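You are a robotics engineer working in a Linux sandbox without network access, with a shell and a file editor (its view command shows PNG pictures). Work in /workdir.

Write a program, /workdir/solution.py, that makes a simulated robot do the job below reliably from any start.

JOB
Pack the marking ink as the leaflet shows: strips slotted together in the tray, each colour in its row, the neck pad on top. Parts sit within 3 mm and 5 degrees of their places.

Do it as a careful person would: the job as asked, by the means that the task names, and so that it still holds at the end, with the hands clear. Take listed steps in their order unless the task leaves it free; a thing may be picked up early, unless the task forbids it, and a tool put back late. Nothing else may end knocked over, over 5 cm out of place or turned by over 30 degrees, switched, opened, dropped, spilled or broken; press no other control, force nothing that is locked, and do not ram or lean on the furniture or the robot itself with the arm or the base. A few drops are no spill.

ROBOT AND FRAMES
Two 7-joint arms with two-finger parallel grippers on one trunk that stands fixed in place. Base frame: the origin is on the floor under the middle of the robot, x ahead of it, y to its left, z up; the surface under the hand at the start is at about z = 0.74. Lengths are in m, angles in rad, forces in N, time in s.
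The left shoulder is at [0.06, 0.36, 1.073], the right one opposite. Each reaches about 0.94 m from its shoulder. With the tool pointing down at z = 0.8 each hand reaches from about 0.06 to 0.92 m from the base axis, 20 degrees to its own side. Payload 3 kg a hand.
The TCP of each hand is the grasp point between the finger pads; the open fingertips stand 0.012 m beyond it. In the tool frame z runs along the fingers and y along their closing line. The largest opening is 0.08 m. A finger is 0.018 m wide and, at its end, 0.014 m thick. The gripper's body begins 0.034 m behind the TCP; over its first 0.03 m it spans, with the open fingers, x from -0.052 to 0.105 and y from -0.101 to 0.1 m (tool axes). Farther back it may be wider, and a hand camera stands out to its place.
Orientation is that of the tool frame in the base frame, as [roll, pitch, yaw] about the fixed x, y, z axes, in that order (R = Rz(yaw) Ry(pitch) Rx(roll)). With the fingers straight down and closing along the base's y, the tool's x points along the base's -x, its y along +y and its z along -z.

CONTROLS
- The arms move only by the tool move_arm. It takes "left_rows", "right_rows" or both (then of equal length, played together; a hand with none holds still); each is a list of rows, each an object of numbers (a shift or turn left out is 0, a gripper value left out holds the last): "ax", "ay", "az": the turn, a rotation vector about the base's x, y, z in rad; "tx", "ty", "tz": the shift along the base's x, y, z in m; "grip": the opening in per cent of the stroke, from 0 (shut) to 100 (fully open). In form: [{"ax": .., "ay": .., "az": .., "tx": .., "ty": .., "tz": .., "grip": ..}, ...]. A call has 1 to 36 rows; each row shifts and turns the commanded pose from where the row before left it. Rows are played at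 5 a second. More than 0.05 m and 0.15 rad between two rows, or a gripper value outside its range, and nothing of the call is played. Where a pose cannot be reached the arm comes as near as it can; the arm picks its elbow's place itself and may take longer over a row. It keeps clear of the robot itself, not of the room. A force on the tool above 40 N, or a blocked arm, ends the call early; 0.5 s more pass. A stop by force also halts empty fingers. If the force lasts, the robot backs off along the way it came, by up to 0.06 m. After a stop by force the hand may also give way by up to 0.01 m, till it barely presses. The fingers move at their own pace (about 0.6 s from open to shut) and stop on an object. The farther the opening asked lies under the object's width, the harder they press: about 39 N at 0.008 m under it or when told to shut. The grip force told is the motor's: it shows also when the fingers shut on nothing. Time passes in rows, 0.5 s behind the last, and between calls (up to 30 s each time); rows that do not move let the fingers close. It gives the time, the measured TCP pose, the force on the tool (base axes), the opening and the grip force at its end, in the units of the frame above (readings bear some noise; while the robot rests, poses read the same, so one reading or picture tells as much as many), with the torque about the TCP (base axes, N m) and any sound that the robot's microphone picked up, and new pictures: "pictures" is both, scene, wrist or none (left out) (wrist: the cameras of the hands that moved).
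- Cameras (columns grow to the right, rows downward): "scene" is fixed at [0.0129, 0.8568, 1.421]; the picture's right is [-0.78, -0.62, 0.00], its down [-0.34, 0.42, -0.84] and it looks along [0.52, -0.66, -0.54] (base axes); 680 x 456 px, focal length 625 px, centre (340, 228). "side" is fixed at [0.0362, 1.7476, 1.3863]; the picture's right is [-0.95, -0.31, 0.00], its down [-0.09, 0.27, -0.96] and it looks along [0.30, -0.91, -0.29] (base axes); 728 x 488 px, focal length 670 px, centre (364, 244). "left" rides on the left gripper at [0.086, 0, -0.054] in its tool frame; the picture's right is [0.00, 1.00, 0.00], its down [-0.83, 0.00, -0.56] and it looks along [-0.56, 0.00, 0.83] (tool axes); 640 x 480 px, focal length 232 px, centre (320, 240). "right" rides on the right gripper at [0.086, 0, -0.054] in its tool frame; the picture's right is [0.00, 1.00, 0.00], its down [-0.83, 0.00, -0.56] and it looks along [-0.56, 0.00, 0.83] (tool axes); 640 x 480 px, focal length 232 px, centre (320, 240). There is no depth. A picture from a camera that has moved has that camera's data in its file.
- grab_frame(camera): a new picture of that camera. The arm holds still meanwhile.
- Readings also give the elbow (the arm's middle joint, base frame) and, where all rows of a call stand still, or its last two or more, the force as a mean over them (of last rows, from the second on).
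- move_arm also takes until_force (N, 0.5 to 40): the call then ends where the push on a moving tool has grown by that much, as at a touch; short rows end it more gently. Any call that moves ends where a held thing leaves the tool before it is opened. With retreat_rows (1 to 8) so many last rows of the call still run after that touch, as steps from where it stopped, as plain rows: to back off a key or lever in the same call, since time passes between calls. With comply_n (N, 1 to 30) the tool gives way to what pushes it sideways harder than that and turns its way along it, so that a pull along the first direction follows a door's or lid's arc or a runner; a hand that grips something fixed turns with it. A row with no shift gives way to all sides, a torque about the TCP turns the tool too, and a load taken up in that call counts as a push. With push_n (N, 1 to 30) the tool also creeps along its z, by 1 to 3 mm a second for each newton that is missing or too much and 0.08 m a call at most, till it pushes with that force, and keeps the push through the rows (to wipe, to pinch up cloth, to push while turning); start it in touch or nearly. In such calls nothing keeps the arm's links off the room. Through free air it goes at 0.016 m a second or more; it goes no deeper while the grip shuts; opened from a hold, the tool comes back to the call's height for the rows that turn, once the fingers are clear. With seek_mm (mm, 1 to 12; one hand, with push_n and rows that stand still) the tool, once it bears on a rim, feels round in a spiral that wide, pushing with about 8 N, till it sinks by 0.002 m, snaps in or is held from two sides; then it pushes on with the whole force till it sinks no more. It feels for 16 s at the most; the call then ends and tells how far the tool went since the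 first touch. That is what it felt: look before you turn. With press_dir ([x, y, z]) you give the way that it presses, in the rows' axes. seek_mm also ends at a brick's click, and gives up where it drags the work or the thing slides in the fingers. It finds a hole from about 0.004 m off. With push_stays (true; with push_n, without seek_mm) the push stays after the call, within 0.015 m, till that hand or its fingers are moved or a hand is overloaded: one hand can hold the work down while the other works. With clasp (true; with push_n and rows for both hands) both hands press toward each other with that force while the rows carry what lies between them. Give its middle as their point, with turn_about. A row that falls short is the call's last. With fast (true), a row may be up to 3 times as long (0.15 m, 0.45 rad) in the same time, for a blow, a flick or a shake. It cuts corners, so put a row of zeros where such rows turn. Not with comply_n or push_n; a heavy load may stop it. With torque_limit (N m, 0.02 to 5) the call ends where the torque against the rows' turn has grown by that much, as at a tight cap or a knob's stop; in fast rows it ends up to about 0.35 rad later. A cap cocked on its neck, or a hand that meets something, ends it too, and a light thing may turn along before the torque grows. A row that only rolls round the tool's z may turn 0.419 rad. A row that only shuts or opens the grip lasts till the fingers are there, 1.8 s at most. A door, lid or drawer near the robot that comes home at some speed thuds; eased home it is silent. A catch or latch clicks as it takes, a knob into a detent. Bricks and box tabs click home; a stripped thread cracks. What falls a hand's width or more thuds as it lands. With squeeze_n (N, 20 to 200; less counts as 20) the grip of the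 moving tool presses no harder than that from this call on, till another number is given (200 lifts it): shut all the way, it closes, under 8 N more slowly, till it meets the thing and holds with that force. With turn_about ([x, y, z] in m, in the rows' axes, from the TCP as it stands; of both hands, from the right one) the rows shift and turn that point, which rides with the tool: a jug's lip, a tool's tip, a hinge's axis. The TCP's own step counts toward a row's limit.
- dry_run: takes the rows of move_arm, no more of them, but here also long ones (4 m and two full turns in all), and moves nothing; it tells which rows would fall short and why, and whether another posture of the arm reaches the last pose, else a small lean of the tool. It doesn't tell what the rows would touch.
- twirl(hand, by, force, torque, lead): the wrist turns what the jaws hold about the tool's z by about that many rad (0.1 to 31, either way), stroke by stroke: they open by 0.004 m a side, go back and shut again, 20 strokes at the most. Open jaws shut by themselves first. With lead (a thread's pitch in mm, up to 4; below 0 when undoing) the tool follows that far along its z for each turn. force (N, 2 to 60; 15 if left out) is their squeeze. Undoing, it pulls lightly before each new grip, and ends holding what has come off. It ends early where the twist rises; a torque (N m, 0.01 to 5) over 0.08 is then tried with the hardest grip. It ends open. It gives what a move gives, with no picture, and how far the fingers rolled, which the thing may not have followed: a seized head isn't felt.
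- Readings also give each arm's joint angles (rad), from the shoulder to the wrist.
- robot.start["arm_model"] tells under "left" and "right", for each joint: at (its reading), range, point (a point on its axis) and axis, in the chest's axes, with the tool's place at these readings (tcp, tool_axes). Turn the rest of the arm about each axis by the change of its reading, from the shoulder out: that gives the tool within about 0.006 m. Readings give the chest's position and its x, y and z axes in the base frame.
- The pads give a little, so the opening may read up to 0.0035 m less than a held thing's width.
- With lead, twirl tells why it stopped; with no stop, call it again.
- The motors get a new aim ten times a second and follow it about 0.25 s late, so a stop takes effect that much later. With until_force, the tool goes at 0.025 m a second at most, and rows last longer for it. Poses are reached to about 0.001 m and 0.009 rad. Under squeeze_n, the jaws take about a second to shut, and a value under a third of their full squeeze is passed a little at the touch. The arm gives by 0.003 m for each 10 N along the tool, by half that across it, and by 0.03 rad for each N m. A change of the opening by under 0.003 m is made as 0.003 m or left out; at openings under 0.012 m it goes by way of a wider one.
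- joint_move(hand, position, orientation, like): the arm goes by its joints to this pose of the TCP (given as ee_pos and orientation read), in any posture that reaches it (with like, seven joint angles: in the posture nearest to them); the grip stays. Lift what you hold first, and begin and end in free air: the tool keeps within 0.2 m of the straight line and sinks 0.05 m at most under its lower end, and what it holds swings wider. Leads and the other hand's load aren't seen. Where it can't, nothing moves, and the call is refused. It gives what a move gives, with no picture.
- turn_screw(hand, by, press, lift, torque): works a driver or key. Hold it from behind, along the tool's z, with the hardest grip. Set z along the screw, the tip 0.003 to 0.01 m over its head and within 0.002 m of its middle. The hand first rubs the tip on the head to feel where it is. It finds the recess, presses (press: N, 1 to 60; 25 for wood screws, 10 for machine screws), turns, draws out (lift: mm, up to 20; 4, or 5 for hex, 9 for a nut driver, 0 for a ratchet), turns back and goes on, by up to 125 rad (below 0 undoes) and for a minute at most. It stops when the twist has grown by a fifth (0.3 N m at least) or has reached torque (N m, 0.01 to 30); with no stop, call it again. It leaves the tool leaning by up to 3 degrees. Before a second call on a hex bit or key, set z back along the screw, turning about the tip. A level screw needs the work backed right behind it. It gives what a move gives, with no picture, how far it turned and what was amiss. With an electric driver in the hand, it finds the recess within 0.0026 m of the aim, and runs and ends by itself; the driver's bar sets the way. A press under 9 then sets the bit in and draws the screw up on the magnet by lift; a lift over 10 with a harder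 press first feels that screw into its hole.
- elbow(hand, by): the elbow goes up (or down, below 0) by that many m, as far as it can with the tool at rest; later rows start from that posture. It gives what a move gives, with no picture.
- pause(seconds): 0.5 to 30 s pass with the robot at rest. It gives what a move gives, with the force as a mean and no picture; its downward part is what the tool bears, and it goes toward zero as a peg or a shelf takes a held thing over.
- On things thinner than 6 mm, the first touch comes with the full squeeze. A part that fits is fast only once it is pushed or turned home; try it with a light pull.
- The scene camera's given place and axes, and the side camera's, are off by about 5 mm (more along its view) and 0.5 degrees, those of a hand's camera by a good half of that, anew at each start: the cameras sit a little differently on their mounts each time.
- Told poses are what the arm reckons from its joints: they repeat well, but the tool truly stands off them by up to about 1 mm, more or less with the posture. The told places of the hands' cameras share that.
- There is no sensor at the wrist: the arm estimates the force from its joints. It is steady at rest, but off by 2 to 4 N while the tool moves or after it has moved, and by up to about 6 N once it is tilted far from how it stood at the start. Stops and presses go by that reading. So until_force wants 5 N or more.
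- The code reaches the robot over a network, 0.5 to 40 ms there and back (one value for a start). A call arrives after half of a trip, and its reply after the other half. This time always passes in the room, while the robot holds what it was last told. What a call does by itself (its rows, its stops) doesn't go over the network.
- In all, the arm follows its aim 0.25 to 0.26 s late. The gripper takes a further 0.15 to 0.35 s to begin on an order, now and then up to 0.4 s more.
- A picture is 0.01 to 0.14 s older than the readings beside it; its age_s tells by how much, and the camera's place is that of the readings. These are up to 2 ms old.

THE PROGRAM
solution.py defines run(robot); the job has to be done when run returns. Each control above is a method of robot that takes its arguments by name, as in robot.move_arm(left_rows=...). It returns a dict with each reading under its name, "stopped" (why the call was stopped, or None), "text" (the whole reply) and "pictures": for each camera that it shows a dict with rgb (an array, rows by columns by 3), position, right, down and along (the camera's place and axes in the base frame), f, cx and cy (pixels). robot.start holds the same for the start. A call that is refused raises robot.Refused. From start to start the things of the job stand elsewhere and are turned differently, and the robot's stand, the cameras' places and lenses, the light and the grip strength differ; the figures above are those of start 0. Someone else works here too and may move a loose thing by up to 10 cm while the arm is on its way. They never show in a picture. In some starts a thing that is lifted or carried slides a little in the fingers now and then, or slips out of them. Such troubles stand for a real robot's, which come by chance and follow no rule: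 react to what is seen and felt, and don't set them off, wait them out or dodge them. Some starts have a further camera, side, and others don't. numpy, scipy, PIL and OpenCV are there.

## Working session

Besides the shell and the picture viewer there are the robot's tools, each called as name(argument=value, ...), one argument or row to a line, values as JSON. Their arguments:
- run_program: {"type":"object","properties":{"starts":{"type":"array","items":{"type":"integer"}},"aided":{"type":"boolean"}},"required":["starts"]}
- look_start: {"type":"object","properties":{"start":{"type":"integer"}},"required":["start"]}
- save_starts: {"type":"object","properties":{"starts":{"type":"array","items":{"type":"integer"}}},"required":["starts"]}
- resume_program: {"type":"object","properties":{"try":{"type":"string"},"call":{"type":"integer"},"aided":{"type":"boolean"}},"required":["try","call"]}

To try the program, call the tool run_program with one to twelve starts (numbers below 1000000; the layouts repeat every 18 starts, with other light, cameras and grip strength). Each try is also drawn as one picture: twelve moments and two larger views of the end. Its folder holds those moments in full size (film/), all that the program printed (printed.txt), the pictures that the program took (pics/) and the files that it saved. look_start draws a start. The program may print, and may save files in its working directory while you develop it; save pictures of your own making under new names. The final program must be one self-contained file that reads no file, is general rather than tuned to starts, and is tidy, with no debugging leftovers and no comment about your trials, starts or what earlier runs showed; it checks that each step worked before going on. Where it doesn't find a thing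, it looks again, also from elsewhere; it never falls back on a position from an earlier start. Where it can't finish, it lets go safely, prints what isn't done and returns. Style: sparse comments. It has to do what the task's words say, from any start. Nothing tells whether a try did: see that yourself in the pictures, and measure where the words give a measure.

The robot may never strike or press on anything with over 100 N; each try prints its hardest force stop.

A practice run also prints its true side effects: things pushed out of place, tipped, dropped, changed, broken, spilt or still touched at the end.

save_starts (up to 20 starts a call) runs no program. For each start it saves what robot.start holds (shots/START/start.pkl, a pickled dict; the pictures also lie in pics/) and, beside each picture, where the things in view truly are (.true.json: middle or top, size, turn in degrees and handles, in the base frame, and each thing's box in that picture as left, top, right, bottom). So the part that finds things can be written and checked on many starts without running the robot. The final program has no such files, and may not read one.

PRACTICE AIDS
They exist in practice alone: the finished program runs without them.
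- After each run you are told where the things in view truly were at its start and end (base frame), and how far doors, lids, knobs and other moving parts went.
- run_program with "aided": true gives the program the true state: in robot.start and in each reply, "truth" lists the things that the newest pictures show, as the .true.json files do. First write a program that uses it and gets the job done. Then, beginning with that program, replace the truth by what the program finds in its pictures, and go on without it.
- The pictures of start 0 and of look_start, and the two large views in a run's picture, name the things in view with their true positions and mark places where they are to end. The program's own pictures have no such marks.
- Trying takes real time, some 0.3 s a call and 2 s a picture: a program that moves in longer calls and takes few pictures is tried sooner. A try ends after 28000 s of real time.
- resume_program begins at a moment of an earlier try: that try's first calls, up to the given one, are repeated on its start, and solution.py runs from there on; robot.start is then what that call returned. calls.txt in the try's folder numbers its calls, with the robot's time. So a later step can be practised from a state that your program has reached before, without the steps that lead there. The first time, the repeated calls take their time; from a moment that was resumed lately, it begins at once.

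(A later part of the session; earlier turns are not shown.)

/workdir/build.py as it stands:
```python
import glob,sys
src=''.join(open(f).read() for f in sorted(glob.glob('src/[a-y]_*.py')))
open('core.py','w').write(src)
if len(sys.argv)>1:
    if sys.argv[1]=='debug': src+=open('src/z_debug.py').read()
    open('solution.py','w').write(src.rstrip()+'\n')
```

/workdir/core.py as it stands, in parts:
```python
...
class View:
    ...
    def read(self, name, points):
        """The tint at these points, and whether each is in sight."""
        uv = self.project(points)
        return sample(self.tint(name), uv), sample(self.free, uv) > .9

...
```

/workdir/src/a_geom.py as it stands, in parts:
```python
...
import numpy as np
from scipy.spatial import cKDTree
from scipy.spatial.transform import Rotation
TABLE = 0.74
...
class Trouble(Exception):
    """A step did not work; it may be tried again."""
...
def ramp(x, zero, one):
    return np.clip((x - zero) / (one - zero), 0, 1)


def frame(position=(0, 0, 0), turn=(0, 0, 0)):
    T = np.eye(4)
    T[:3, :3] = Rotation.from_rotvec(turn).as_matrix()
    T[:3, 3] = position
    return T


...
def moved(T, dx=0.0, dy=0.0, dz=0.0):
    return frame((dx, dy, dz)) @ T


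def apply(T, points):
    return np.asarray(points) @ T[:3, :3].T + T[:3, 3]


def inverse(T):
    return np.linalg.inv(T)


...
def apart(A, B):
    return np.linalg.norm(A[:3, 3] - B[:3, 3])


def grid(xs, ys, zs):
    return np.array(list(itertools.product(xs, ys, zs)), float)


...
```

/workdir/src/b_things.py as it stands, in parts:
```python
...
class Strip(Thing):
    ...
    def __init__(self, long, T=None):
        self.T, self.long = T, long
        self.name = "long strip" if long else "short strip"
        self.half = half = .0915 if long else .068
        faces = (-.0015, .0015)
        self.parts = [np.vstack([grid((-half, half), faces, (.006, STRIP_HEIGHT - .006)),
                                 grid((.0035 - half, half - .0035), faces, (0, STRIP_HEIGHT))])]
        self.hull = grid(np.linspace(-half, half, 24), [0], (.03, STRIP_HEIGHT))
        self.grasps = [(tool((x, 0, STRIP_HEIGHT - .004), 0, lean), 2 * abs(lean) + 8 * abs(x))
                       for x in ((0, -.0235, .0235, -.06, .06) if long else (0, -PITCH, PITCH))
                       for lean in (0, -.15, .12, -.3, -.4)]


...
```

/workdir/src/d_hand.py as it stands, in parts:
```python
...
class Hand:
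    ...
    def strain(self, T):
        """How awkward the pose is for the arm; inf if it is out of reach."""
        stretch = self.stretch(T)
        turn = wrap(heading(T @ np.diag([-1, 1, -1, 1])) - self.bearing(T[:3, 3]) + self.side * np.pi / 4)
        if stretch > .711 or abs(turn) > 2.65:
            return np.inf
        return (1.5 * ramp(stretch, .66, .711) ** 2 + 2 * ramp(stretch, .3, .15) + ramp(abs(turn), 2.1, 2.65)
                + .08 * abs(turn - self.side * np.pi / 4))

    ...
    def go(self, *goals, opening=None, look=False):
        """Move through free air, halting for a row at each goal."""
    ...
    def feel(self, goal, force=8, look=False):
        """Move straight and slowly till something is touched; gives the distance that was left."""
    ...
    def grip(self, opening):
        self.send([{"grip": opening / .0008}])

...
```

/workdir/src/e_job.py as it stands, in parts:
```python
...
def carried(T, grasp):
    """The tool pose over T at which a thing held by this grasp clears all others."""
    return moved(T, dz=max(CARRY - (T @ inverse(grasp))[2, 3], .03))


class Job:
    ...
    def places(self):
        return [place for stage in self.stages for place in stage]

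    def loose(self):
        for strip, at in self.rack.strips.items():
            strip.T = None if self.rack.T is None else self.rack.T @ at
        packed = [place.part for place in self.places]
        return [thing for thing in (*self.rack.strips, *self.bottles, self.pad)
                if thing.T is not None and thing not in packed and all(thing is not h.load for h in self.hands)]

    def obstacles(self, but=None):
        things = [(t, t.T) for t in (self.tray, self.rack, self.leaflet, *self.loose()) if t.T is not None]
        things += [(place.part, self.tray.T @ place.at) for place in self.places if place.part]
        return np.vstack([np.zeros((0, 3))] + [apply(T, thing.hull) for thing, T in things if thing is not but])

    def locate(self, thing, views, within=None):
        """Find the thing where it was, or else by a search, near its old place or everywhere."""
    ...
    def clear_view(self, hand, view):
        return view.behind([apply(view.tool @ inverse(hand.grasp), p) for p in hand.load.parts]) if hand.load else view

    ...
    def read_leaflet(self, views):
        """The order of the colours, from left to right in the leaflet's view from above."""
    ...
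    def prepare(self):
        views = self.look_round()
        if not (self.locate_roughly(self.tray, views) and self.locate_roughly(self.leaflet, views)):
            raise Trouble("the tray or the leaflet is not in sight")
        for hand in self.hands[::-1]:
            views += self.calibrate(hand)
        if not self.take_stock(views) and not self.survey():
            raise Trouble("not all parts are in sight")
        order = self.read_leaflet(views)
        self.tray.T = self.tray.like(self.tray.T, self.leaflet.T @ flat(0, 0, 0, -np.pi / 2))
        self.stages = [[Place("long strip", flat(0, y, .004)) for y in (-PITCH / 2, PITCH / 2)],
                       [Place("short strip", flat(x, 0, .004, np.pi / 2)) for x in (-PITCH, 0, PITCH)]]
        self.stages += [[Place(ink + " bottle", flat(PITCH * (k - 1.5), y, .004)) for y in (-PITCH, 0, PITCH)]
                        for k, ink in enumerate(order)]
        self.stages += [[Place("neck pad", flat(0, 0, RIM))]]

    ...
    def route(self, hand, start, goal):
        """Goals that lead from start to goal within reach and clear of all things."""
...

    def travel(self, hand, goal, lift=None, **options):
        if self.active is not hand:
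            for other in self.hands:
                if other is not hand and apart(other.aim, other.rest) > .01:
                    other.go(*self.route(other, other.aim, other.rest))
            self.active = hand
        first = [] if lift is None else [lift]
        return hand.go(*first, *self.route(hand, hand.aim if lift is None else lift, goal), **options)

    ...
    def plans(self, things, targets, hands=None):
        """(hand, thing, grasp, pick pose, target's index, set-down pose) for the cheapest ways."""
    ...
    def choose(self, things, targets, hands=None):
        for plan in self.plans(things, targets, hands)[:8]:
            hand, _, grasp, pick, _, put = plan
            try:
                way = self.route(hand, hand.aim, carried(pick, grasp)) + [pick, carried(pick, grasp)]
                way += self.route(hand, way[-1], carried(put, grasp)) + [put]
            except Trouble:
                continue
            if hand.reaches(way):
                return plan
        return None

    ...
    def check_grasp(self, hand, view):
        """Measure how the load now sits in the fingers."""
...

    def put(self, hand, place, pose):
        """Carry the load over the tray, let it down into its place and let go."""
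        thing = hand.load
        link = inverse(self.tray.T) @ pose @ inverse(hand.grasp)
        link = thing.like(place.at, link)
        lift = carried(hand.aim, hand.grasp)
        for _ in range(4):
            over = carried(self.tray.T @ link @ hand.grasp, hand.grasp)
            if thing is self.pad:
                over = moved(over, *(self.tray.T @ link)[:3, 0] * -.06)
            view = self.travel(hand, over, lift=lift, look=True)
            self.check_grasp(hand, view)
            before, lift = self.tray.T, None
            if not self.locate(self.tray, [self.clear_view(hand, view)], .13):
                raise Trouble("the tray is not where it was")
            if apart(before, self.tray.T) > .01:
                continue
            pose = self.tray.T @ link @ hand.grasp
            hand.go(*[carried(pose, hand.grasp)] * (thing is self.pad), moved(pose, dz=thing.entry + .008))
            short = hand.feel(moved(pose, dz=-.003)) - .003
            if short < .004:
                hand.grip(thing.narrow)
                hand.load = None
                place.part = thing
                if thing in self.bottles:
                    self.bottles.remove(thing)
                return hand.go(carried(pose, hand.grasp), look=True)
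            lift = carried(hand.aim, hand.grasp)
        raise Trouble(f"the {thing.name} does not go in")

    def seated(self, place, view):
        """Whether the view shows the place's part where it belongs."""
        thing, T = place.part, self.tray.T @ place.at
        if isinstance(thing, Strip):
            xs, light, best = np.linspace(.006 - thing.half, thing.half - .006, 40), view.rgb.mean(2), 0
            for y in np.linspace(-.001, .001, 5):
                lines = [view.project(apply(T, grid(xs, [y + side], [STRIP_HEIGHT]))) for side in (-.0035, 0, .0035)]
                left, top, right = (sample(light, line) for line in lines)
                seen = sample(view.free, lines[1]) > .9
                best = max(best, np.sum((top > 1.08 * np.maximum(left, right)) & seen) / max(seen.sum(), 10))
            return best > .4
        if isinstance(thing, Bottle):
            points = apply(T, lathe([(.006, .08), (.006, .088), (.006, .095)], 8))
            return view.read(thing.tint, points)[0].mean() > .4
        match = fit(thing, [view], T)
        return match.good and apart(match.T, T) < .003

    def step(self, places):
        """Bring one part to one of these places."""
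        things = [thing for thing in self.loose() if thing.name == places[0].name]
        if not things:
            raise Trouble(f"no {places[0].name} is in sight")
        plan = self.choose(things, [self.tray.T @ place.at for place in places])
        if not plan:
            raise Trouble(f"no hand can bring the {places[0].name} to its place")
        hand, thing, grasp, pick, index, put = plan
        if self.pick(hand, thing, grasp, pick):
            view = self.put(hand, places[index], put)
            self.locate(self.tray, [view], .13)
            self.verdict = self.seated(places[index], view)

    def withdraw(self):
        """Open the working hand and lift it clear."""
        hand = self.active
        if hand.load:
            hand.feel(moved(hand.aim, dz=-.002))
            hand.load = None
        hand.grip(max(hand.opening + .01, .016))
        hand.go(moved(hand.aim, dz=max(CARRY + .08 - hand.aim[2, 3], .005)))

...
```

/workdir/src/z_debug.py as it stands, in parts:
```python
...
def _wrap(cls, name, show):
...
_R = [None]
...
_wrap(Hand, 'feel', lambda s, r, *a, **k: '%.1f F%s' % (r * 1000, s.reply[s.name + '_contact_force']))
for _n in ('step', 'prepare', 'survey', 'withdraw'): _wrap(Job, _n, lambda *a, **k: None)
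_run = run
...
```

View /workdir/runs/007_start0/film.png

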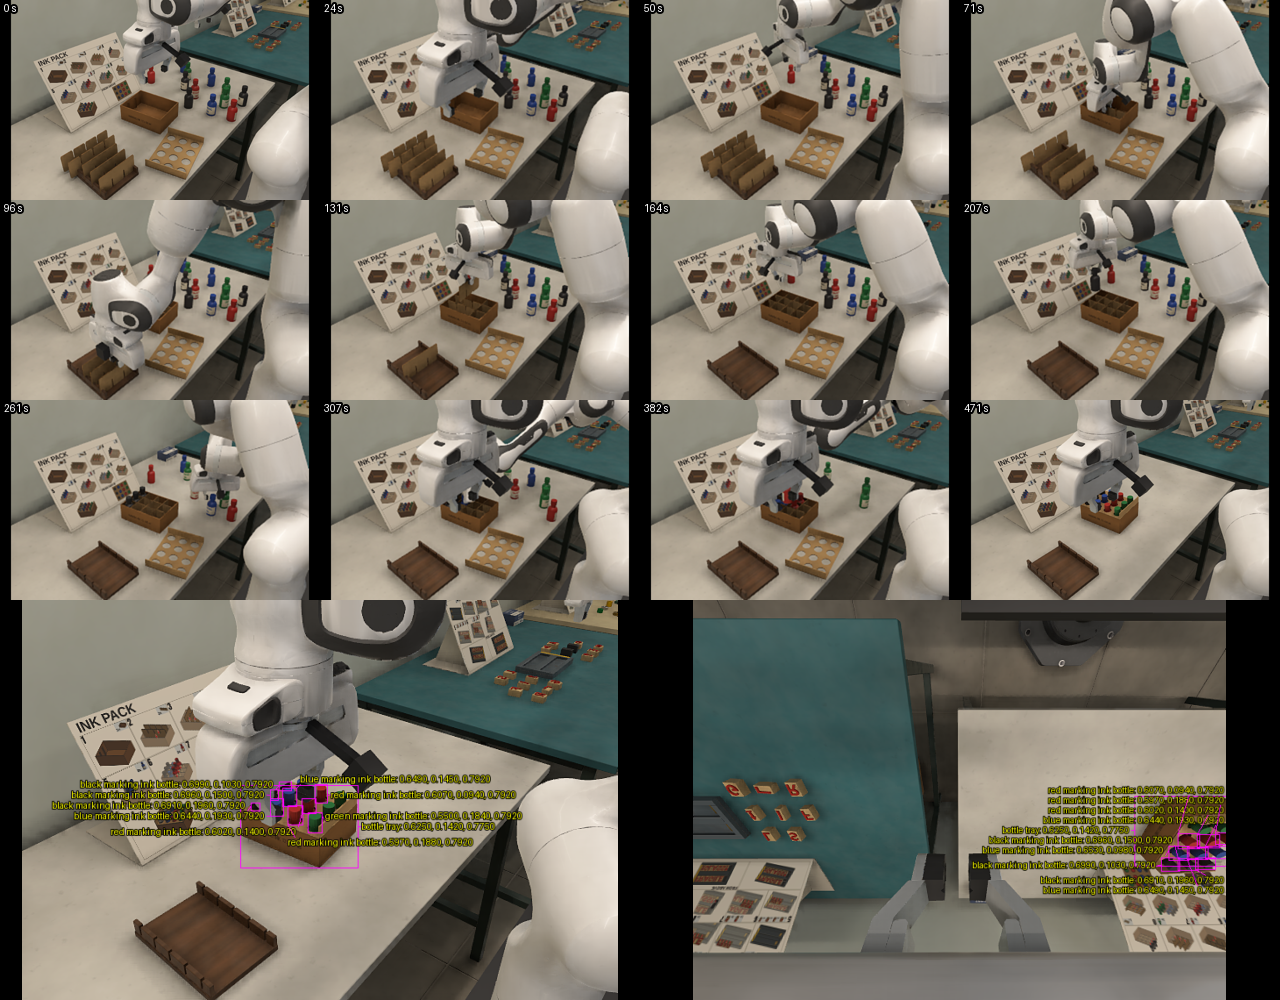

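```bash
cd /workdir; python - <<'E'
s=open('src/e_job.py').read()
s=s.replace('''    def travel(self, hand, goal, lift=None, **options):
        if self.active is not hand:
            for other in self.hands:
                if other is not hand and apart(other.aim, other.rest) > .01:
                    other.go(*self.route(other, other.aim, other.rest))
            self.active = hand
''','''    def make_way(self, hand):
        for other in self.hands:
            if other is not hand and apart(other.aim, other.rest) > .01:
                other.go(*self.route(other, other.aim, other.rest))
        self.active = hand

    def travel(self, hand, goal, lift=None, **options):
        self.make_way(hand)
''')
s=s.replace('''            hand, _, grasp, pick, _, put = plan
            try:
''','''            hand, _, grasp, pick, _, put = plan
            self.make_way(hand)
            try:
''')
old=s[s.index("    def put(self"):s.index("    def seated(")]
new='''    def put(self, hand, T, anchor=None):
        """Carry the load to the pose T, which moves with the anchor; let it down, let go and look."""
        thing = hand.load
        at = T if anchor is None else inverse(anchor.T) @ T
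        lift = carried(hand.aim, hand.grasp)
        for _ in range(4):
            over = carried(T @ hand.grasp, hand.grasp)
            aside = T[:3, 0] * -.06 * (thing is self.pad)
            view = self.travel(hand, moved(over, *aside), lift=lift, look=True)
            self.check_grasp(hand, view)
            before, lift = T, None
            if anchor:
                if not self.locate(anchor, [self.clear_view(hand, view)], .13):
                    raise Trouble(f"the {anchor.name} is not where it was")
                T = anchor.T @ at
            if apart(before, T) > .01:
                continue
            pose = T @ hand.grasp
            hand.go(*[carried(pose, hand.grasp)] * (thing is self.pad), moved(pose, dz=thing.entry + .008))
            if hand.feel(moved(pose, dz=-.003)) < .008:
                hand.grip(thing.narrow)
                hand.load, thing.T = None, T
                return hand.go(carried(pose, hand.grasp), look=True)
            lift = carried(pose, hand.grasp)
        raise Trouble(f"the {thing.name} does not go in")

'''
s=s.replace(old,new)
old=s[s.index("        plan = self.choose(things, [self.tray.T"):s.index("    def withdraw(")]
new='''        targets = [self.tray.T @ place.at for place in places]
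        plan = self.choose(things, targets)
        if not plan:
            return self.relay(things, targets)
        hand, thing, grasp, pick, index, put = plan
        if self.pick(hand, thing, grasp, pick):
            view = self.put(hand, put @ inverse(grasp), self.tray)
            places[index].part = thing
            self.bottles = [bottle for bottle in self.bottles if bottle is not thing]
            self.locate(self.tray, [view], .13)
            self.verdict = self.seated(places[index], view)

    def free_spots(self, room):
        """Places on the table with that much room round them, nearest to the robot's middle first."""
        spots = grid(np.arange(.3, .9, .02), np.arange(-.5, .5, .02), [TABLE])
        spots = spots[self.worktop.find_simplex(spots[:, :2]) >= 0]
        points = np.vstack([self.obstacles()] + [apply(t.T, grid(np.linspace(-.06, .06, 5), np.linspace(-.06, .06, 5), [0]))
                                                 for t in (self.tray, self.rack, self.pad)])
        spots = spots[cKDTree(points[:, :2]).query(spots[:, :2])[0] > room]
        return [frame(spot) for spot in sorted(spots, key=lambda spot: np.hypot(spot[0] - .5, spot[1]))]

    def relay(self, things, targets):
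        """Set a part down where the hand that reaches its place can take it."""
        if isinstance(things[0], Bottle):
            for spot in self.free_spots(.045)[:60:6]:
                stand_in = copy.copy(things[0])
                stand_in.T = spot
                plan = self.plans([stand_in], targets) and self.choose(things, [spot])
                if plan:
                    hand, thing, grasp, pick, _, put = plan
                    return self.pick(hand, thing, grasp, pick) and self.put(hand, put @ inverse(grasp))
        raise Trouble(f"no hand can bring the {things[0].name} to its place")

'''
s=s.replace(old,new)
s=s.replace('''        order = self.read_leaflet(views)
''','''        order = self.read_leaflet(views)
        self.worktop = Delaunay([thing.xy for thing in (self.tray, *self.loose())])
''')
open('src/e_job.py','w').write(s)
s=open('src/a_geom.py').read().replace("import cKDTree","import Delaunay, cKDTree"); open('src/a_geom.py','w').write(s)
s=open('src/d_hand.py').read().replace("2 * ramp(stretch, .3, .15)","ramp(stretch, .27, .17)"); open('src/d_hand.py','w').write(s)
s=open('src/b_things.py').read().replace("2 * abs(lean) + 8 * abs(x))","2 * abs(lean) + 30 * abs(x))"); open('src/b_things.py','w').write(s)
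s=open('src/z_debug.py').read().replace("for _n in ('step',","""_wrap(Job, 'relay', lambda s, r, *a: 'RELAY')
_wrap(Job, 'survey', lambda s, r: 'odd: ' + str([(t['name'], t['centre'], t['yaw'], t['tilt']) for t in _R[0].truth or [] if t['tilt'] > 2]))
for _n in ('step',""").replace("'prepare', 'survey', 'withdraw'","'prepare', 'withdraw'"); open('src/z_debug.py','w').write(s)
E
python build.py debug; python -c "import solution"; cat > summ.sh <<'E'
#!/bin/bash
for d in runs/$1_start*; do echo "--- $d $(tail -1 $d/dbg.txt | cut -c1-100) $(cat $d/printed.txt | head -2 | cut -c1-200)"; grep -E "TROUBLE|seated.*False|RELAY|stop:|sound|odd|Error|refused" $d/dbg.txt | cut -c1-${2:-170} | head -${3:-8}; done
E
chmod +x summ.sh
```

```text
(no output)
```

run_program(
  starts=[1,2,3,5,6,7,8,9,10,11,12,13],
  aided=true,
)

```text
start 1: the program ran to its end; ended at 315 s after 133 calls; force stops 0; side effects: none; picture: runs/008_start1/film.png
truly, at the start (base frame, m): bottle tray middle [0.534, 0.176, 0.775], turned 109.0 degrees; long strip middle [0.485, 0.413, 0.785], turned -99.0 degrees; long strip middle [0.524, 0.407, 0.785], turned -99.0 degrees; short strip middle [0.366, 0.432, 0.785], turned -99.0 degrees; short strip middle [0.406, 0.426, 0.785], turned -99.0 degrees; short strip middle [0.445, 0.419, 0.785], turned -99.0 degrees; black marking ink bottle middle [0.497, -0.114, 0.788], turned -147.0 degrees; black marking ink bottle middle [0.653, -0.106, 0.788], turned -15.0 degrees; black marking ink bottle middle [0.758, -0.188, 0.788], turned -43.0 degrees; blue marking ink bottle middle [0.641, -0.32, 0.788], turned -115.0 degrees; blue marking ink bottle middle [0.357, -0.202, 0.788], turned -44.0 degrees; blue marking ink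 bottle middle [0.508, -0.214, 0.788], turned -109.0 degrees; red marking ink bottle middle [0.251, -0.143, 0.788], turned -19.0 degrees; red marking ink bottle middle [0.496, -0.021, 0.788], turned -143.0 degrees; red marking ink bottle middle [0.346, -0.101, 0.788], turned -117.0 degrees; green marking ink bottle middle [0.569, -0.064, 0.788], turned 81.0 degrees
truly, at the end (base frame, m): bottle tray middle [0.537, 0.177, 0.775], turned 109.0 degrees; long strip middle [0.515, 0.17, 0.777], turned 109.0 degrees; long strip middle [0.559, 0.185, 0.777], turned 109.0 degrees; short strip middle [0.552, 0.133, 0.777], turned -161.0 degrees; short strip middle [0.537, 0.177, 0.777], turned -161.0 degrees; short strip middle [0.522, 0.222, 0.777], turned -161.0 degrees; black marking ink bottle middle [0.559, 0.258, 0.792], turned -115.0 degrees; black marking ink bottle middle [0.682, -0.168, 0.76], turned 25.0 degrees; black marking ink bottle middle [0.471, 0.23, 0.792], turned 0.0 degrees; blue marking ink bottle middle [0.641, -0.32, 0.788], turned -115.0 degrees; blue marking ink bottle middle [0.357, -0.202, 0.788], turned -44.0 degrees; blue marking ink bottle middle [0.508, -0.214, 0.788], turned -109.0 degrees; red marking ink bottle middle [0.251, -0.143, 0.788], turned -19.0 degrees; red marking ink bottle middle [0.496, -0.021, 0.788], turned -143.0 degrees; red marking ink bottle middle [0.346, -0.101, 0.788], turned -117.0 degrees; green marking ink bottle middle [0.569, -0.064, 0.788], turned 81.0 degrees
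Not done: no black bottle is in sight

start 2: the program ran to its end; ended at 422 s after 182 calls; force stops 0; side effects: none; picture: runs/008_start2/film.png
truly, at the start (base frame, m): bottle tray middle [0.733, 0.082, 0.775], turned -87.0 degrees; long strip middle [0.775, 0.384, 0.785], turned -85.0 degrees; long strip middle [0.815, 0.387, 0.785], turned -85.0 degrees; short strip middle [0.656, 0.373, 0.785], turned -85.0 degrees; short strip middle [0.696, 0.377, 0.785], turned -85.0 degrees; short strip middle [0.736, 0.38, 0.785], turned -85.0 degrees; black marking ink bottle middle [0.466, -0.072, 0.788], turned -43.0 degrees; black marking ink bottle middle [0.763, -0.214, 0.788], turned -179.0 degrees; black marking ink bottle middle [0.476, -0.171, 0.788], turned 8.0 degrees; blue marking ink bottle middle [0.853, 0.051, 0.788], turned 23.0 degrees; blue marking ink bottle middle [0.531, 0.012, 0.788], turned -134.0 degrees; blue marking ink bottle middle [0.567, -0.246, 0.788], turned -170.0 degrees; red marking ink bottle middle [0.668, -0.092, 0.788], turned 23.0 degrees; red marking ink bottle middle [0.593, -0.121, 0.788], turned 21.0 degrees; red marking ink bottle middle [0.918, -0.154, 0.788], turned 88.0 degrees; green marking ink bottle middle [0.665, -0.171, 0.788], turned -39.0 degrees
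truly, at the end (base frame, m): bottle tray middle [0.736, 0.081, 0.775], turned -86.0 degrees; long strip middle [0.713, 0.08, 0.777], turned -86.0 degrees; long strip middle [0.76, 0.083, 0.777], turned -86.0 degrees; short strip middle [0.734, 0.128, 0.777], turned 4.0 degrees; short strip middle [0.737, 0.081, 0.777], turned 4.0 degrees; short strip middle [0.739, 0.034, 0.777], turned 4.0 degrees; black marking ink bottle middle [0.733, 0.151, 0.792], turned -19.0 degrees; black marking ink bottle middle [0.78, 0.153, 0.792], turned -130.0 degrees; black marking ink bottle middle [0.685, 0.147, 0.792], turned 41.0 degrees; blue marking ink bottle middle [0.736, 0.104, 0.792], turned 93.0 degrees; blue marking ink bottle middle [0.689, 0.101, 0.792], turned -139.0 degrees; blue marking ink bottle middle [0.781, 0.106, 0.792], turned -166.0 degrees; red marking ink bottle middle [0.738, 0.057, 0.792], turned 19.0 degrees; red marking ink bottle middle [0.691, 0.054, 0.792], turned 24.0 degrees; red marking ink bottle middle [0.918, -0.154, 0.788], turned 88.0 degrees; green marking ink bottle middle [0.665, -0.171, 0.788], turned -39.0 degrees
Not done: no hand can bring the red bottle to its place

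start 3: the program ran to its end; ended at 479 s after 227 calls; force stops 0; side effects: none; picture: runs/008_start3/film.png
truly, at the start (base frame, m): bottle tray middle [0.747, 0.008, 0.775], turned 91.0 degrees; long strip middle [0.756, 0.256, 0.785], turned -101.0 degrees; long strip middle [0.795, 0.248, 0.785], turned -101.0 degrees; short strip middle [0.638, 0.278, 0.785], turned -101.0 degrees; short strip middle [0.677, 0.271, 0.785], turned -101.0 degrees; short strip middle [0.717, 0.263, 0.785], turned -101.0 degrees; black marking ink bottle middle [0.819, -0.318, 0.788], turned 95.0 degrees; black marking ink bottle middle [0.468, -0.314, 0.788], turned -71.0 degrees; black marking ink bottle middle [0.663, -0.312, 0.788], turned 111.0 degrees; blue marking ink bottle middle [0.754, -0.222, 0.788], turned -138.0 degrees; blue marking ink bottle middle [0.682, -0.396, 0.788], turned -55.0 degrees; blue marking ink bottle middle [0.441, -0.146, 0.788], turned 95.0 degrees; red marking ink bottle middle [0.584, -0.161, 0.788], turned 175.0 degrees; red marking ink bottle middle [0.515, -0.155, 0.788], turned 156.0 degrees; red marking ink bottle middle [0.416, -0.233, 0.788], turned 112.0 degrees; green marking ink bottle middle [0.825, -0.235, 0.788], turned 32.0 degrees
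truly, at the end (base frame, m): bottle tray middle [0.75, 0.009, 0.775], turned 91.0 degrees; long strip middle [0.773, 0.01, 0.777], turned -89.0 degrees; long strip middle [0.726, 0.009, 0.777], turned -89.0 degrees; short strip middle [0.75, -0.038, 0.777], turned -178.0 degrees; short strip middle [0.75, 0.009, 0.777], turned 1.0 degrees; short strip middle [0.749, 0.056, 0.777], turned 2.0 degrees; black marking ink bottle middle [0.796, 0.082, 0.792], turned 124.0 degrees; black marking ink bottle middle [0.702, 0.079, 0.792], turned -35.0 degrees; black marking ink bottle middle [0.749, 0.081, 0.792], turned -59.0 degrees; blue marking ink bottle middle [0.798, 0.034, 0.792], turned -27.0 degrees; blue marking ink bottle middle [0.751, 0.032, 0.792], turned -6.0 degrees; blue marking ink bottle middle [0.703, 0.033, 0.792], turned 108.0 degrees; red marking ink bottle middle [0.703, -0.015, 0.792], turned -160.0 degrees; red marking ink bottle middle [0.751, -0.014, 0.792], turned -179.0 degrees; red marking ink bottle middle [0.797, -0.014, 0.792], turned 140.0 degrees; green marking ink bottle middle [0.8, -0.06, 0.792], turned 73.0 degrees

start 5: the program ran to its end; ended at 430 s after 198 calls; force stops 0; side effects: none; picture: runs/008_start5/film.png
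truly, at the start (base frame, m): bottle tray middle [0.676, 0.04, 0.775], turned 96.0 degrees; long strip middle [0.697, 0.312, 0.785], turned -67.0 degrees; long strip middle [0.734, 0.327, 0.785], turned -67.0 degrees; short strip middle [0.586, 0.266, 0.785], turned -67.0 degrees; short strip middle [0.623, 0.281, 0.785], turned -67.0 degrees; short strip middle [0.66, 0.296, 0.785], turned -67.0 degrees; black marking ink bottle middle [0.645, -0.133, 0.788], turned 112.0 degrees; black marking ink bottle middle [0.67, -0.319, 0.788], turned -17.0 degrees; black marking ink bottle middle [0.853, -0.301, 0.788], turned -100.0 degrees; blue marking ink bottle middle [0.755, -0.155, 0.788], turned -22.0 degrees; blue marking ink bottle middle [0.737, -0.427, 0.788], turned 49.0 degrees; blue marking ink bottle middle [0.402, -0.139, 0.788], turned 113.0 degrees; red marking ink bottle middle [0.577, -0.195, 0.788], turned -2.0 degrees; red marking ink bottle middle [0.443, -0.336, 0.788], turned -72.0 degrees; red marking ink bottle middle [0.573, -0.332, 0.788], turned -129.0 degrees; green marking ink bottle middle [0.59, -0.451, 0.788], turned -103.0 degrees
truly, at the end (base frame, m): bottle tray middle [0.682, 0.039, 0.775], turned 96.0 degrees; long strip middle [0.659, 0.037, 0.777], turned -84.0 degrees; long strip middle [0.706, 0.042, 0.777], turned -84.0 degrees; short strip middle [0.678, 0.086, 0.777], turned 7.0 degrees; short strip middle [0.682, 0.039, 0.777], turned 6.0 degrees; short strip middle [0.687, -0.007, 0.777], turned 6.0 degrees; black marking ink bottle middle [0.629, 0.105, 0.792], turned 128.0 degrees; black marking ink bottle middle [0.675, 0.109, 0.792], turned 21.0 degrees; black marking ink bottle middle [0.721, 0.114, 0.792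], turned -46.0 degrees; blue marking ink bottle middle [0.634, 0.057, 0.792], turned 15.0 degrees; blue marking ink bottle middle [0.679, 0.062, 0.792], turned 110.0 degrees; blue marking ink bottle middle [0.727, 0.067, 0.792], turned 129.0 degrees; red marking ink bottle middle [0.639, 0.009, 0.792], turned 6.0 degrees; red marking ink bottle middle [0.375, -0.321, 0.76], turned -102.0 degrees; red marking ink bottle middle [0.685, 0.015, 0.792], turned -77.0 degrees; green marking ink bottle middle [0.59, -0.451, 0.788], turned -103.0 degrees
Not done: no red bottle is in sight

start 6: the program ran to its end; ended at 248 s after 116 calls; force stops 0; side effects: none; picture: runs/008_start6/film.png
truly, at the start (base frame, m): bottle tray middle [0.582, 0.04, 0.775], turned -91.0 degrees; long strip middle [0.504, 0.272, 0.785], turned -89.0 degrees; long strip middle [0.544, 0.273, 0.785], turned -89.0 degrees; short strip middle [0.384, 0.269, 0.785], turned -89.0 degrees; short strip middle [0.424, 0.27, 0.785], turned -89.0 degrees; short strip middle [0.464, 0.271, 0.785], turned -89.0 degrees; black marking ink bottle middle [0.64, -0.181, 0.788], turned 89.0 degrees; black marking ink bottle middle [0.483, -0.38, 0.788], turned -173.0 degrees; black marking ink bottle middle [0.389, -0.125, 0.788], turned 103.0 degrees; blue marking ink bottle middle [0.499, -0.153, 0.788], turned -124.0 degrees; blue marking ink bottle middle [0.7, -0.249, 0.788], turned 74.0 degrees; blue marking ink bottle middle [0.435, -0.304, 0.788], turned -86.0 degrees; red marking ink bottle middle [0.573, -0.241, 0.788], turned -36.0 degrees; red marking ink bottle middle [0.737, 0.084, 0.788], turned 30.0 degrees; red marking ink bottle middle [0.687, -0.443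, 0.788], turned -172.0 degrees; green marking ink bottle middle [0.37, -0.269, 0.788], turned 157.0 degrees
truly, at the end (base frame, m): bottle tray middle [0.6, -0.358, 0.775], turned -163.0 degrees; long strip middle [0.593, -0.336, 0.777], turned -163.0 degrees; long strip middle [0.606, -0.381, 0.777], turned -163.0 degrees; short strip middle [0.564, -0.213, 0.741], turned 131.0 degrees; short strip middle [0.644, -0.345, 0.82], turned -74.0 degrees; short strip middle [0.648, -0.344, 0.81], turned 107.0 degrees; black marking ink bottle middle [0.496, -0.416, 0.788], turned 32.0 degrees; black marking ink bottle middle [0.481, -0.38, 0.788], turned -174.0 degrees; black marking ink bottle middle [0.389, -0.125, 0.788], turned 103.0 degrees; blue marking ink bottle middle [0.499, -0.153, 0.788], turned -125.0 degrees; blue marking ink bottle middle [0.72, -0.419, 0.788], turned -28.0 degrees; blue marking ink bottle middle [0.435, -0.304, 0.788], turned -86.0 degrees; red marking ink bottle middle [0.474, -0.341, 0.788], turned -88.0 degrees; red marking ink bottle middle [0.737, 0.084, 0.788], turned 30.0 degrees; red marking ink bottle middle [0.687, -0.443, 0.788], turned -172.0 degrees; green marking ink bottle middle [0.37, -0.269, 0.788], turned 157.0 degrees
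Not done: no short strip is in sight

start 7: the program ran to its end; ended at 442 s after 195 calls; force stops 0; side effects: none; picture: runs/008_start7/film.png
truly, at the start (base frame, m): bottle tray middle [0.586, 0.184, 0.775], turned 43.0 degrees; long strip middle [0.563, 0.423, 0.785], turned -83.0 degrees; long strip middle [0.603, 0.428, 0.785], turned -83.0 degrees; short strip middle [0.444, 0.409, 0.785], turned -83.0 degrees; short strip middle [0.483, 0.413, 0.785], turned -83.0 degrees; short strip middle [0.523, 0.418, 0.785], turned -83.0 degrees; black marking ink bottle middle [0.752, -0.054, 0.788], turned -125.0 degrees; black marking ink bottle middle [0.806, -0.169, 0.788], turned 95.0 degrees; black marking ink bottle middle [0.719, -0.148, 0.788], turned -157.0 degrees; blue marking ink bottle middle [0.641, 0.011, 0.788], turned 89.0 degrees; blue marking ink bottle middle [0.459, -0.027, 0.788], turned 109.0 degrees; blue marking ink bottle middle [0.337, -0.133, 0.788], turned -144.0 degrees; red marking ink bottle middle [0.626, -0.289, 0.788], turned -174.0 degrees; red marking ink bottle middle [0.56, -0.101, 0.788], turned -87.0 degrees; red marking ink bottle middle [0.46, -0.141, 0.788], turned 165.0 degrees; green marking ink bottle middle [0.581, 0.001, 0.788], turned 94.0 degrees
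truly, at the end (base frame, m): bottle tray middle [0.59, 0.18, 0.775], turned 43.0 degrees; long strip middle [0.607, 0.163, 0.777], turned 43.0 degrees; long strip middle [0.575, 0.197, 0.777], turned 43.0 degrees; short strip middle [0.625, 0.212, 0.777], turned -47.0 degrees; short strip middle [0.591, 0.18, 0.777], turned -47.0 degrees; short strip middle [0.556, 0.148, 0.777], turned -48.0 degrees; black marking ink bottle middle [0.612, 0.262, 0.792], turned -137.0 degrees; black marking ink bottle middle [0.642, 0.227, 0.792], turned 142.0 degrees; black marking ink bottle middle [0.675, 0.194, 0.792], turned 44.0 degrees; blue marking ink bottle middle [0.641, 0.162, 0.792], turned 117.0 degrees; blue marking ink bottle middle [0.609, 0.195, 0.792], turned 151.0 degrees; blue marking ink bottle middle [0.577, 0.23, 0.792], turned -86.0 degrees; red marking ink bottle middle [0.605, 0.13, 0.792], turned -139.0 degrees; red marking ink bottle middle [0.53, -0.097, 0.76], turned -33.0 degrees; red marking ink bottle middle [0.542, 0.2, 0.792], turned -146.0 degrees; green marking ink bottle middle [0.581, 0.001, 0.788], turned 94.0 degrees
Not done: no red bottle is in sight

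start 8: the program ran to its end; ended at 399 s after 200 calls; force stops 0; side effects: none; picture: runs/008_start8/film.png
truly, at the start (base frame, m): bottle tray middle [0.559, 0.04, 0.775], turned -84.0 degrees; long strip middle [0.45, 0.26, 0.785], turned -85.0 degrees; long strip middle [0.49, 0.264, 0.785], turned -85.0 degrees; short strip middle [0.33, 0.249, 0.785], turned -85.0 degrees; short strip middle [0.37, 0.253, 0.785], turned -85.0 degrees; short strip middle [0.41, 0.256, 0.785], turned -85.0 degrees; black marking ink bottle middle [0.69, -0.083, 0.788], turned 157.0 degrees; black marking ink bottle middle [0.386, -0.1, 0.788], turned 170.0 degrees; black marking ink bottle middle [0.819, -0.193, 0.788], turned -3.0 degrees; blue marking ink bottle middle [0.574, -0.402, 0.788], turned -81.0 degrees; blue marking ink bottle middle [0.539, -0.179, 0.788], turned -70.0 degrees; blue marking ink bottle middle [0.42, -0.253, 0.788], turned 165.0 degrees; red marking ink bottle middle [0.537, -0.102, 0.788], turned -180.0 degrees; red marking ink bottle middle [0.624, -0.11, 0.788], turned 8.0 degrees; red marking ink bottle middle [0.464, -0.148, 0.788], turned 164.0 degrees; green marking ink bottle middle [0.741, -0.176, 0.788], turned 120.0 degrees
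truly, at the end (base frame, m): bottle tray middle [0.561, 0.041, 0.775], turned -84.0 degrees; long strip middle [0.537, 0.039, 0.777], turned -84.0 degrees; long strip middle [0.584, 0.043, 0.777], turned -84.0 degrees; short strip middle [0.561, 0.041, 0.777], turned -174.0 degrees; short strip middle [0.566, -0.006, 0.777], turned -175.0 degrees; short strip middle [0.557, 0.088, 0.777], turned 5.0 degrees; black marking ink bottle middle [0.555, 0.112, 0.792], turned 175.0 degrees; black marking ink bottle middle [0.601, 0.116, 0.792], turned 179.0 degrees; black marking ink bottle middle [0.508, 0.108, 0.792], turned 19.0 degrees; blue marking ink bottle middle [0.606, 0.07, 0.792], turned -27.0 degrees; blue marking ink bottle middle [0.513, 0.06, 0.792], turned -45.0 degrees; blue marking ink bottle middle [0.559, 0.065, 0.792], turned -156.0 degrees; red marking ink bottle middle [0.61, 0.023, 0.792], turned -177.0 degrees; red marking ink bottle middle [0.517, 0.013, 0.792], turned 39.0 degrees; red marking ink bottle middle [0.562, 0.018, 0.792], turned -177.0 degrees; green marking ink bottle middle [0.522, -0.033, 0.792], turned 155.0 degrees

start 9: the program ran to its end; ended at 440 s after 209 calls; force stops 0; side effects: none; picture: runs/008_start9/film.png
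truly, at the start (base frame, m): bottle tray middle [0.541, 0.07, 0.775], turned -9.0 degrees; long strip middle [0.528, 0.344, 0.785], turned -67.0 degrees; long strip middle [0.565, 0.36, 0.785], turned -67.0 degrees; short strip middle [0.418, 0.297, 0.785], turned -67.0 degrees; short strip middle [0.454, 0.313, 0.785], turned -67.0 degrees; short strip middle [0.491, 0.328, 0.785], turned -67.0 degrees; black marking ink bottle middle [0.48, -0.226, 0.788], turned -102.0 degrees; black marking ink bottle middle [0.588, -0.36, 0.788], turned 133.0 degrees; black marking ink bottle middle [0.564, -0.103, 0.788], turned 105.0 degrees; blue marking ink bottle middle [0.685, -0.26, 0.788], turned -171.0 degrees; blue marking ink bottle middle [0.263, -0.085, 0.788], turned 174.0 degrees; blue marking ink bottle middle [0.298, -0.22, 0.788], turned -37.0 degrees; red marking ink bottle middle [0.397, -0.244, 0.788], turned -108.0 degrees; red marking ink bottle middle [0.665, -0.123, 0.788], turned 106.0 degrees; red marking ink bottle middle [0.487, -0.377, 0.788], turned -146.0 degrees; green marking ink bottle middle [0.426, -0.135, 0.788], turned 167.0 degrees
truly, at the end (base frame, m): bottle tray middle [0.544, 0.068, 0.775], turned -9.0 degrees; long strip middle [0.548, 0.091, 0.777], turned -9.0 degrees; long strip middle [0.54, 0.044, 0.777], turned -9.0 degrees; short strip middle [0.498, 0.075, 0.777], turned -100.0 degrees; short strip middle [0.544, 0.067, 0.777], turned -100.0 degrees; short strip middle [0.59, 0.06, 0.777], turned -99.0 degrees; black marking ink bottle middle [0.467, 0.032, 0.792], turned -86.0 degrees; black marking ink bottle middle [0.474, 0.079, 0.792], turned -173.0 degrees; black marking ink bottle middle [0.482, 0.125,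 0.792], turned 115.0 degrees; blue marking ink bottle middle [0.513, 0.025, 0.792], turned -141.0 degrees; blue marking ink bottle middle [0.521, 0.072, 0.792], turned 160.0 degrees; blue marking ink bottle middle [0.527, 0.117, 0.792], turned -23.0 degrees; red marking ink bottle middle [0.575, 0.11, 0.792], turned -71.0 degrees; red marking ink bottle middle [0.56, 0.018, 0.792], turned 119.0 degrees; red marking ink bottle middle [0.568, 0.064, 0.792], turned -109.0 degrees; green marking ink bottle middle [0.614, 0.056, 0.792], turned 171.0 degrees

start 10: the program ran to its end; ended at 410 s after 176 calls; force stops 0; side effects: none; picture: runs/008_start10/film.png
truly, at the start (base frame, m): bottle tray middle [0.78, 0.053, 0.775], turned 118.0 degrees; long strip middle [0.713, 0.327, 0.785], turned -116.0 degrees; long strip middle [0.749, 0.31, 0.785], turned -116.0 degrees; short strip middle [0.605, 0.379, 0.785], turned -116.0 degrees; short strip middle [0.641, 0.362, 0.785], turned -116.0 degrees; short strip middle [0.677, 0.344, 0.785], turned -116.0 degrees; black marking ink bottle middle [0.873, -0.283, 0.788], turned 135.0 degrees; black marking ink bottle middle [0.823, -0.414, 0.788], turned -171.0 degrees; black marking ink bottle middle [0.756, -0.144, 0.788], turned -7.0 degrees; blue marking ink bottle middle [0.803, -0.341, 0.788], turned -81.0 degrees; blue marking ink bottle middle [0.52, -0.194, 0.788], turned 118.0 degrees; blue marking ink bottle middle [0.504, -0.286, 0.788], turned 87.0 degrees; red marking ink bottle middle [0.689, -0.415, 0.788], turned -11.0 degrees; red marking ink bottle middle [0.485, -0.054, 0.788], turned 134.0 degrees; red marking ink bottle middle [0.739, -0.248, 0.788], turned 148.0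 degrees; green marking ink bottle middle [0.845, -0.12, 0.788], turned 151.0 degrees
truly, at the end (base frame, m): bottle tray middle [0.783, 0.054, 0.775], turned 117.0 degrees; long strip middle [0.762, 0.043, 0.777], turned 117.0 degrees; long strip middle [0.804, 0.065, 0.777], turned 117.0 degrees; short strip middle [0.762, 0.096, 0.777], turned -153.0 degrees; short strip middle [0.783, 0.054, 0.777], turned -153.0 degrees; short strip middle [0.804, 0.012, 0.777], turned 27.0 degrees; black marking ink bottle middle [0.794, 0.138, 0.792], turned 32.0 degrees; black marking ink bottle middle [0.751, 0.118, 0.792], turned -137.0 degrees; black marking ink bottle middle [0.71, 0.097, 0.792], turned 17.0 degrees; blue marking ink bottle middle [0.646, -0.018, 0.76], turned -17.0 degrees; blue marking ink bottle middle [0.731, 0.053, 0.792], turned 145.0 degrees; blue marking ink bottle middle [0.772, 0.075, 0.792], turned 122.0 degrees; red marking ink bottle middle [0.689, -0.415, 0.788], turned -11.0 degrees; red marking ink bottle middle [0.485, -0.054, 0.788], turned 134.0 degrees; red marking ink bottle middle [0.739, -0.248, 0.788], turned 148.0 degrees; green marking ink bottle middle [0.845, -0.12, 0.788], turned 151.0 degrees
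Not done: no blue bottle is in sight

start 11: the program ran to its end; ended at 421 s after 203 calls; force stops 0; side effects: none; picture: runs/008_start11/film.png
truly, at the start (base frame, m): bottle tray middle [0.634, 0.131, 0.775], turned -2.0 degrees; long strip middle [0.53, 0.443, 0.785], turned -89.0 degrees; long strip middle [0.57, 0.444, 0.785], turned -89.0 degrees; short strip middle [0.41, 0.441, 0.785], turned -89.0 degrees; short strip middle [0.45, 0.442, 0.785], turned -89.0 degrees; short strip middle [0.49, 0.443, 0.785], turned -89.0 degrees; black marking ink bottle middle [0.659, -0.027, 0.788], turned 146.0 degrees; black marking ink bottle middle [0.778, -0.21, 0.788], turned -112.0 degrees; black marking ink bottle middle [0.751, -0.06, 0.788], turned 68.0 degrees; blue marking ink bottle middle [0.443, -0.309, 0.788], turned -139.0 degrees; blue marking ink bottle middle [0.366, -0.171, 0.788], turned 86.0 degrees; blue marking ink bottle middle [0.507, -0.206, 0.788], turned 5.0 degrees; red marking ink bottle middle [0.638, -0.239, 0.788], turned -67.0 degrees; red marking ink bottle middle [0.446, -0.154, 0.788], turned -90.0 degrees; red marking ink bottle middle [0.683, -0.163, 0.788], turned 96.0 degrees; green marking ink bottle middle [0.374, -0.287, 0.788], turned 11.0 degrees
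truly, at the end (base frame, m): bottle tray middle [0.636, 0.128, 0.775], turned -1.0 degrees; long strip middle [0.635, 0.104, 0.777], turned -1.0 degrees; long strip middle [0.636, 0.151, 0.777], turned -1.0 degrees; short strip middle [0.683, 0.126, 0.777], turned -92.0 degrees; short strip middle [0.636, 0.127, 0.777], turned -91.0 degrees; short strip middle [0.589, 0.128, 0.777], turned -92.0 degrees; black marking ink bottle middle [0.567, 0.128, 0.792], turned 149.0 degrees; black marking ink bottle middle [0.564, 0.083, 0.792], turned -86.0 degrees; black marking ink bottle middle [0.567, 0.177, 0.792], turned 92.0 degrees; blue marking ink bottle middle [0.612, 0.082, 0.792], turned -113.0 degrees; blue marking ink bottle middle [0.614, 0.128, 0.792], turned 104.0 degrees; blue marking ink bottle middle [0.614, 0.175, 0.792], turned 12.0 degrees; red marking ink bottle middle [0.66, 0.127, 0.792], turned -39.0 degrees; red marking ink bottle middle [0.661, 0.174, 0.792], turned -51.0 degrees; red marking ink bottle middle [0.659, 0.081, 0.792], turned 120.0 degrees; green marking ink bottle middle [0.708, 0.125, 0.792], turned 31.0 degrees

start 12: the program ran to its end; ended at 397 s after 176 calls; force stops 0; side effects: none; picture: runs/008_start12/film.png
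truly, at the start (base frame, m): bottle tray middle [0.645, 0.154, 0.775], turned -124.0 degrees; long strip middle [0.629, 0.393, 0.785], turned -125.0 degrees; long strip middle [0.662, 0.37, 0.785], turned -125.0 degrees; short strip middle [0.531, 0.462, 0.785], turned -125.0 degrees; short strip middle [0.564, 0.439, 0.785], turned -125.0 degrees; short strip middle [0.597, 0.416, 0.785], turned -125.0 degrees; black marking ink bottle middle [0.807, 0.001, 0.788], turned 62.0 degrees; black marking ink bottle middle [0.592, -0.185, 0.788], turned -71.0 degrees; black marking ink bottle middle [0.52, -0.29, 0.788], turned 57.0 degrees; blue marking ink bottle middle [0.765, -0.122, 0.788], turned -18.0 degrees; blue marking ink bottle middle [0.516, -0.074, 0.788], turned -124.0 degrees; blue marking ink bottle middle [0.41, -0.254, 0.788], turned -44.0 degrees; red marking ink bottle middle [0.686, -0.016, 0.788], turned -130.0 degrees; red marking ink bottle middle [0.433, -0.092, 0.788], turned -170.0 degrees; red marking ink bottle middle [0.36, -0.092, 0.788], turned -154.0 degrees; green marking ink bottle middle [0.366, 0.004, 0.788], turned 132.0 degrees
truly, at the end (base frame, m): bottle tray middle [0.646, 0.155, 0.775], turned -124.0 degrees; long strip middle [0.626, 0.167, 0.777], turned -124.0 degrees; long strip middle [0.665, 0.141, 0.777], turned 56.0 degrees; short strip middle [0.619, 0.116, 0.777], turned 146.0 degrees; short strip middle [0.646, 0.154, 0.777], turned 145.0 degrees; short strip middle [0.672, 0.192, 0.777], turned 146.0 degrees; black marking ink bottle middle [0.685, 0.213, 0.792], turned -132.0 degrees; black marking ink bottle middle [0.648, 0.239, 0.792], turned -39.0 degrees; black marking ink bottle middle [0.725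, 0.186, 0.792], turned 99.0 degrees; blue marking ink bottle middle [0.699, 0.148, 0.792], turned 56.0 degrees; blue marking ink bottle middle [0.66, 0.174, 0.792], turned -71.0 degrees; blue marking ink bottle middle [0.621, 0.2, 0.792], turned 29.0 degrees; red marking ink bottle middle [0.594, 0.163, 0.792], turned -109.0 degrees; red marking ink bottle middle [0.432, -0.09, 0.788], turned -165.0 degrees; red marking ink bottle middle [0.36, -0.092, 0.788], turned -154.0 degrees; green marking ink bottle middle [0.366, 0.004, 0.788], turned 132.0 degrees
Not done: stopped in row 3 (right hand): the held thing left the tool; the commanded pose is now the measured one

start 13: the program ran to its end; ended at 436 s after 214 calls; force stops 0; side effects: none; picture: runs/008_start13/film.png
truly, at the start (base frame, m): bottle tray middle [0.673, 0.014, 0.775], turned -96.0 degrees; long strip middle [0.706, 0.28, 0.785], turned -83.0 degrees; long strip middle [0.746, 0.285, 0.785], turned -83.0 degrees; short strip middle [0.587, 0.267, 0.785], turned -83.0 degrees; short strip middle [0.627, 0.271, 0.785], turned -83.0 degrees; short strip middle [0.666, 0.276, 0.785], turned -83.0 degrees; black marking ink bottle middle [0.637, -0.251, 0.788], turned -164.0 degrees; black marking ink bottle middle [0.808, -0.309, 0.788], turned -82.0 degrees; black marking ink bottle middle [0.54, -0.32, 0.788], turned -140.0 degrees; blue marking ink bottle middle [0.703, -0.336, 0.788], turned 57.0 degrees; blue marking ink bottle middle [0.544, -0.431, 0.788], turned 100.0 degrees; blue marking ink bottle middle [0.375, -0.335, 0.788], turned 121.0 degrees; red marking ink bottle middle [0.468, -0.319, 0.788], turned 15.0 degrees; red marking ink bottle middle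 [0.803, -0.048, 0.788], turned -41.0 degrees; red marking ink bottle middle [0.518, -0.158, 0.788], turned 23.0 degrees; green marking ink bottle middle [0.433, -0.221, 0.788], turned -43.0 degrees
truly, at the end (base frame, m): bottle tray middle [0.678, 0.012, 0.775], turned -95.0 degrees; long strip middle [0.655, 0.015, 0.777], turned -95.0 degrees; long strip middle [0.702, 0.011, 0.777], turned -95.0 degrees; short strip middle [0.684, 0.06, 0.777], turned -5.0 degrees; short strip middle [0.679, 0.013, 0.777], turned -5.0 degrees; short strip middle [0.674, -0.034, 0.777], turned -6.0 degrees; black marking ink bottle middle [0.686, 0.083, 0.792], turned -141.0 degrees; black marking ink bottle middle [0.732, 0.077, 0.792], turned -56.0 degrees; black marking ink bottle middle [0.639, 0.087, 0.792], turned -111.0 degrees; blue marking ink bottle middle [0.68, 0.036, 0.792], turned 100.0 degrees; blue marking ink bottle middle [0.634, 0.04, 0.792], turned 150.0 degrees; blue marking ink bottle middle [0.728, 0.031, 0.792], turned 140.0 degrees; red marking ink bottle middle [0.676, -0.012, 0.792], turned 47.0 degrees; red marking ink bottle middle [0.723, -0.016, 0.792], turned -36.0 degrees; red marking ink bottle middle [0.629, -0.007, 0.792], turned 18.0 degrees; green marking ink bottle middle [0.719, -0.063, 0.792], turned -24.0 degrees
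```

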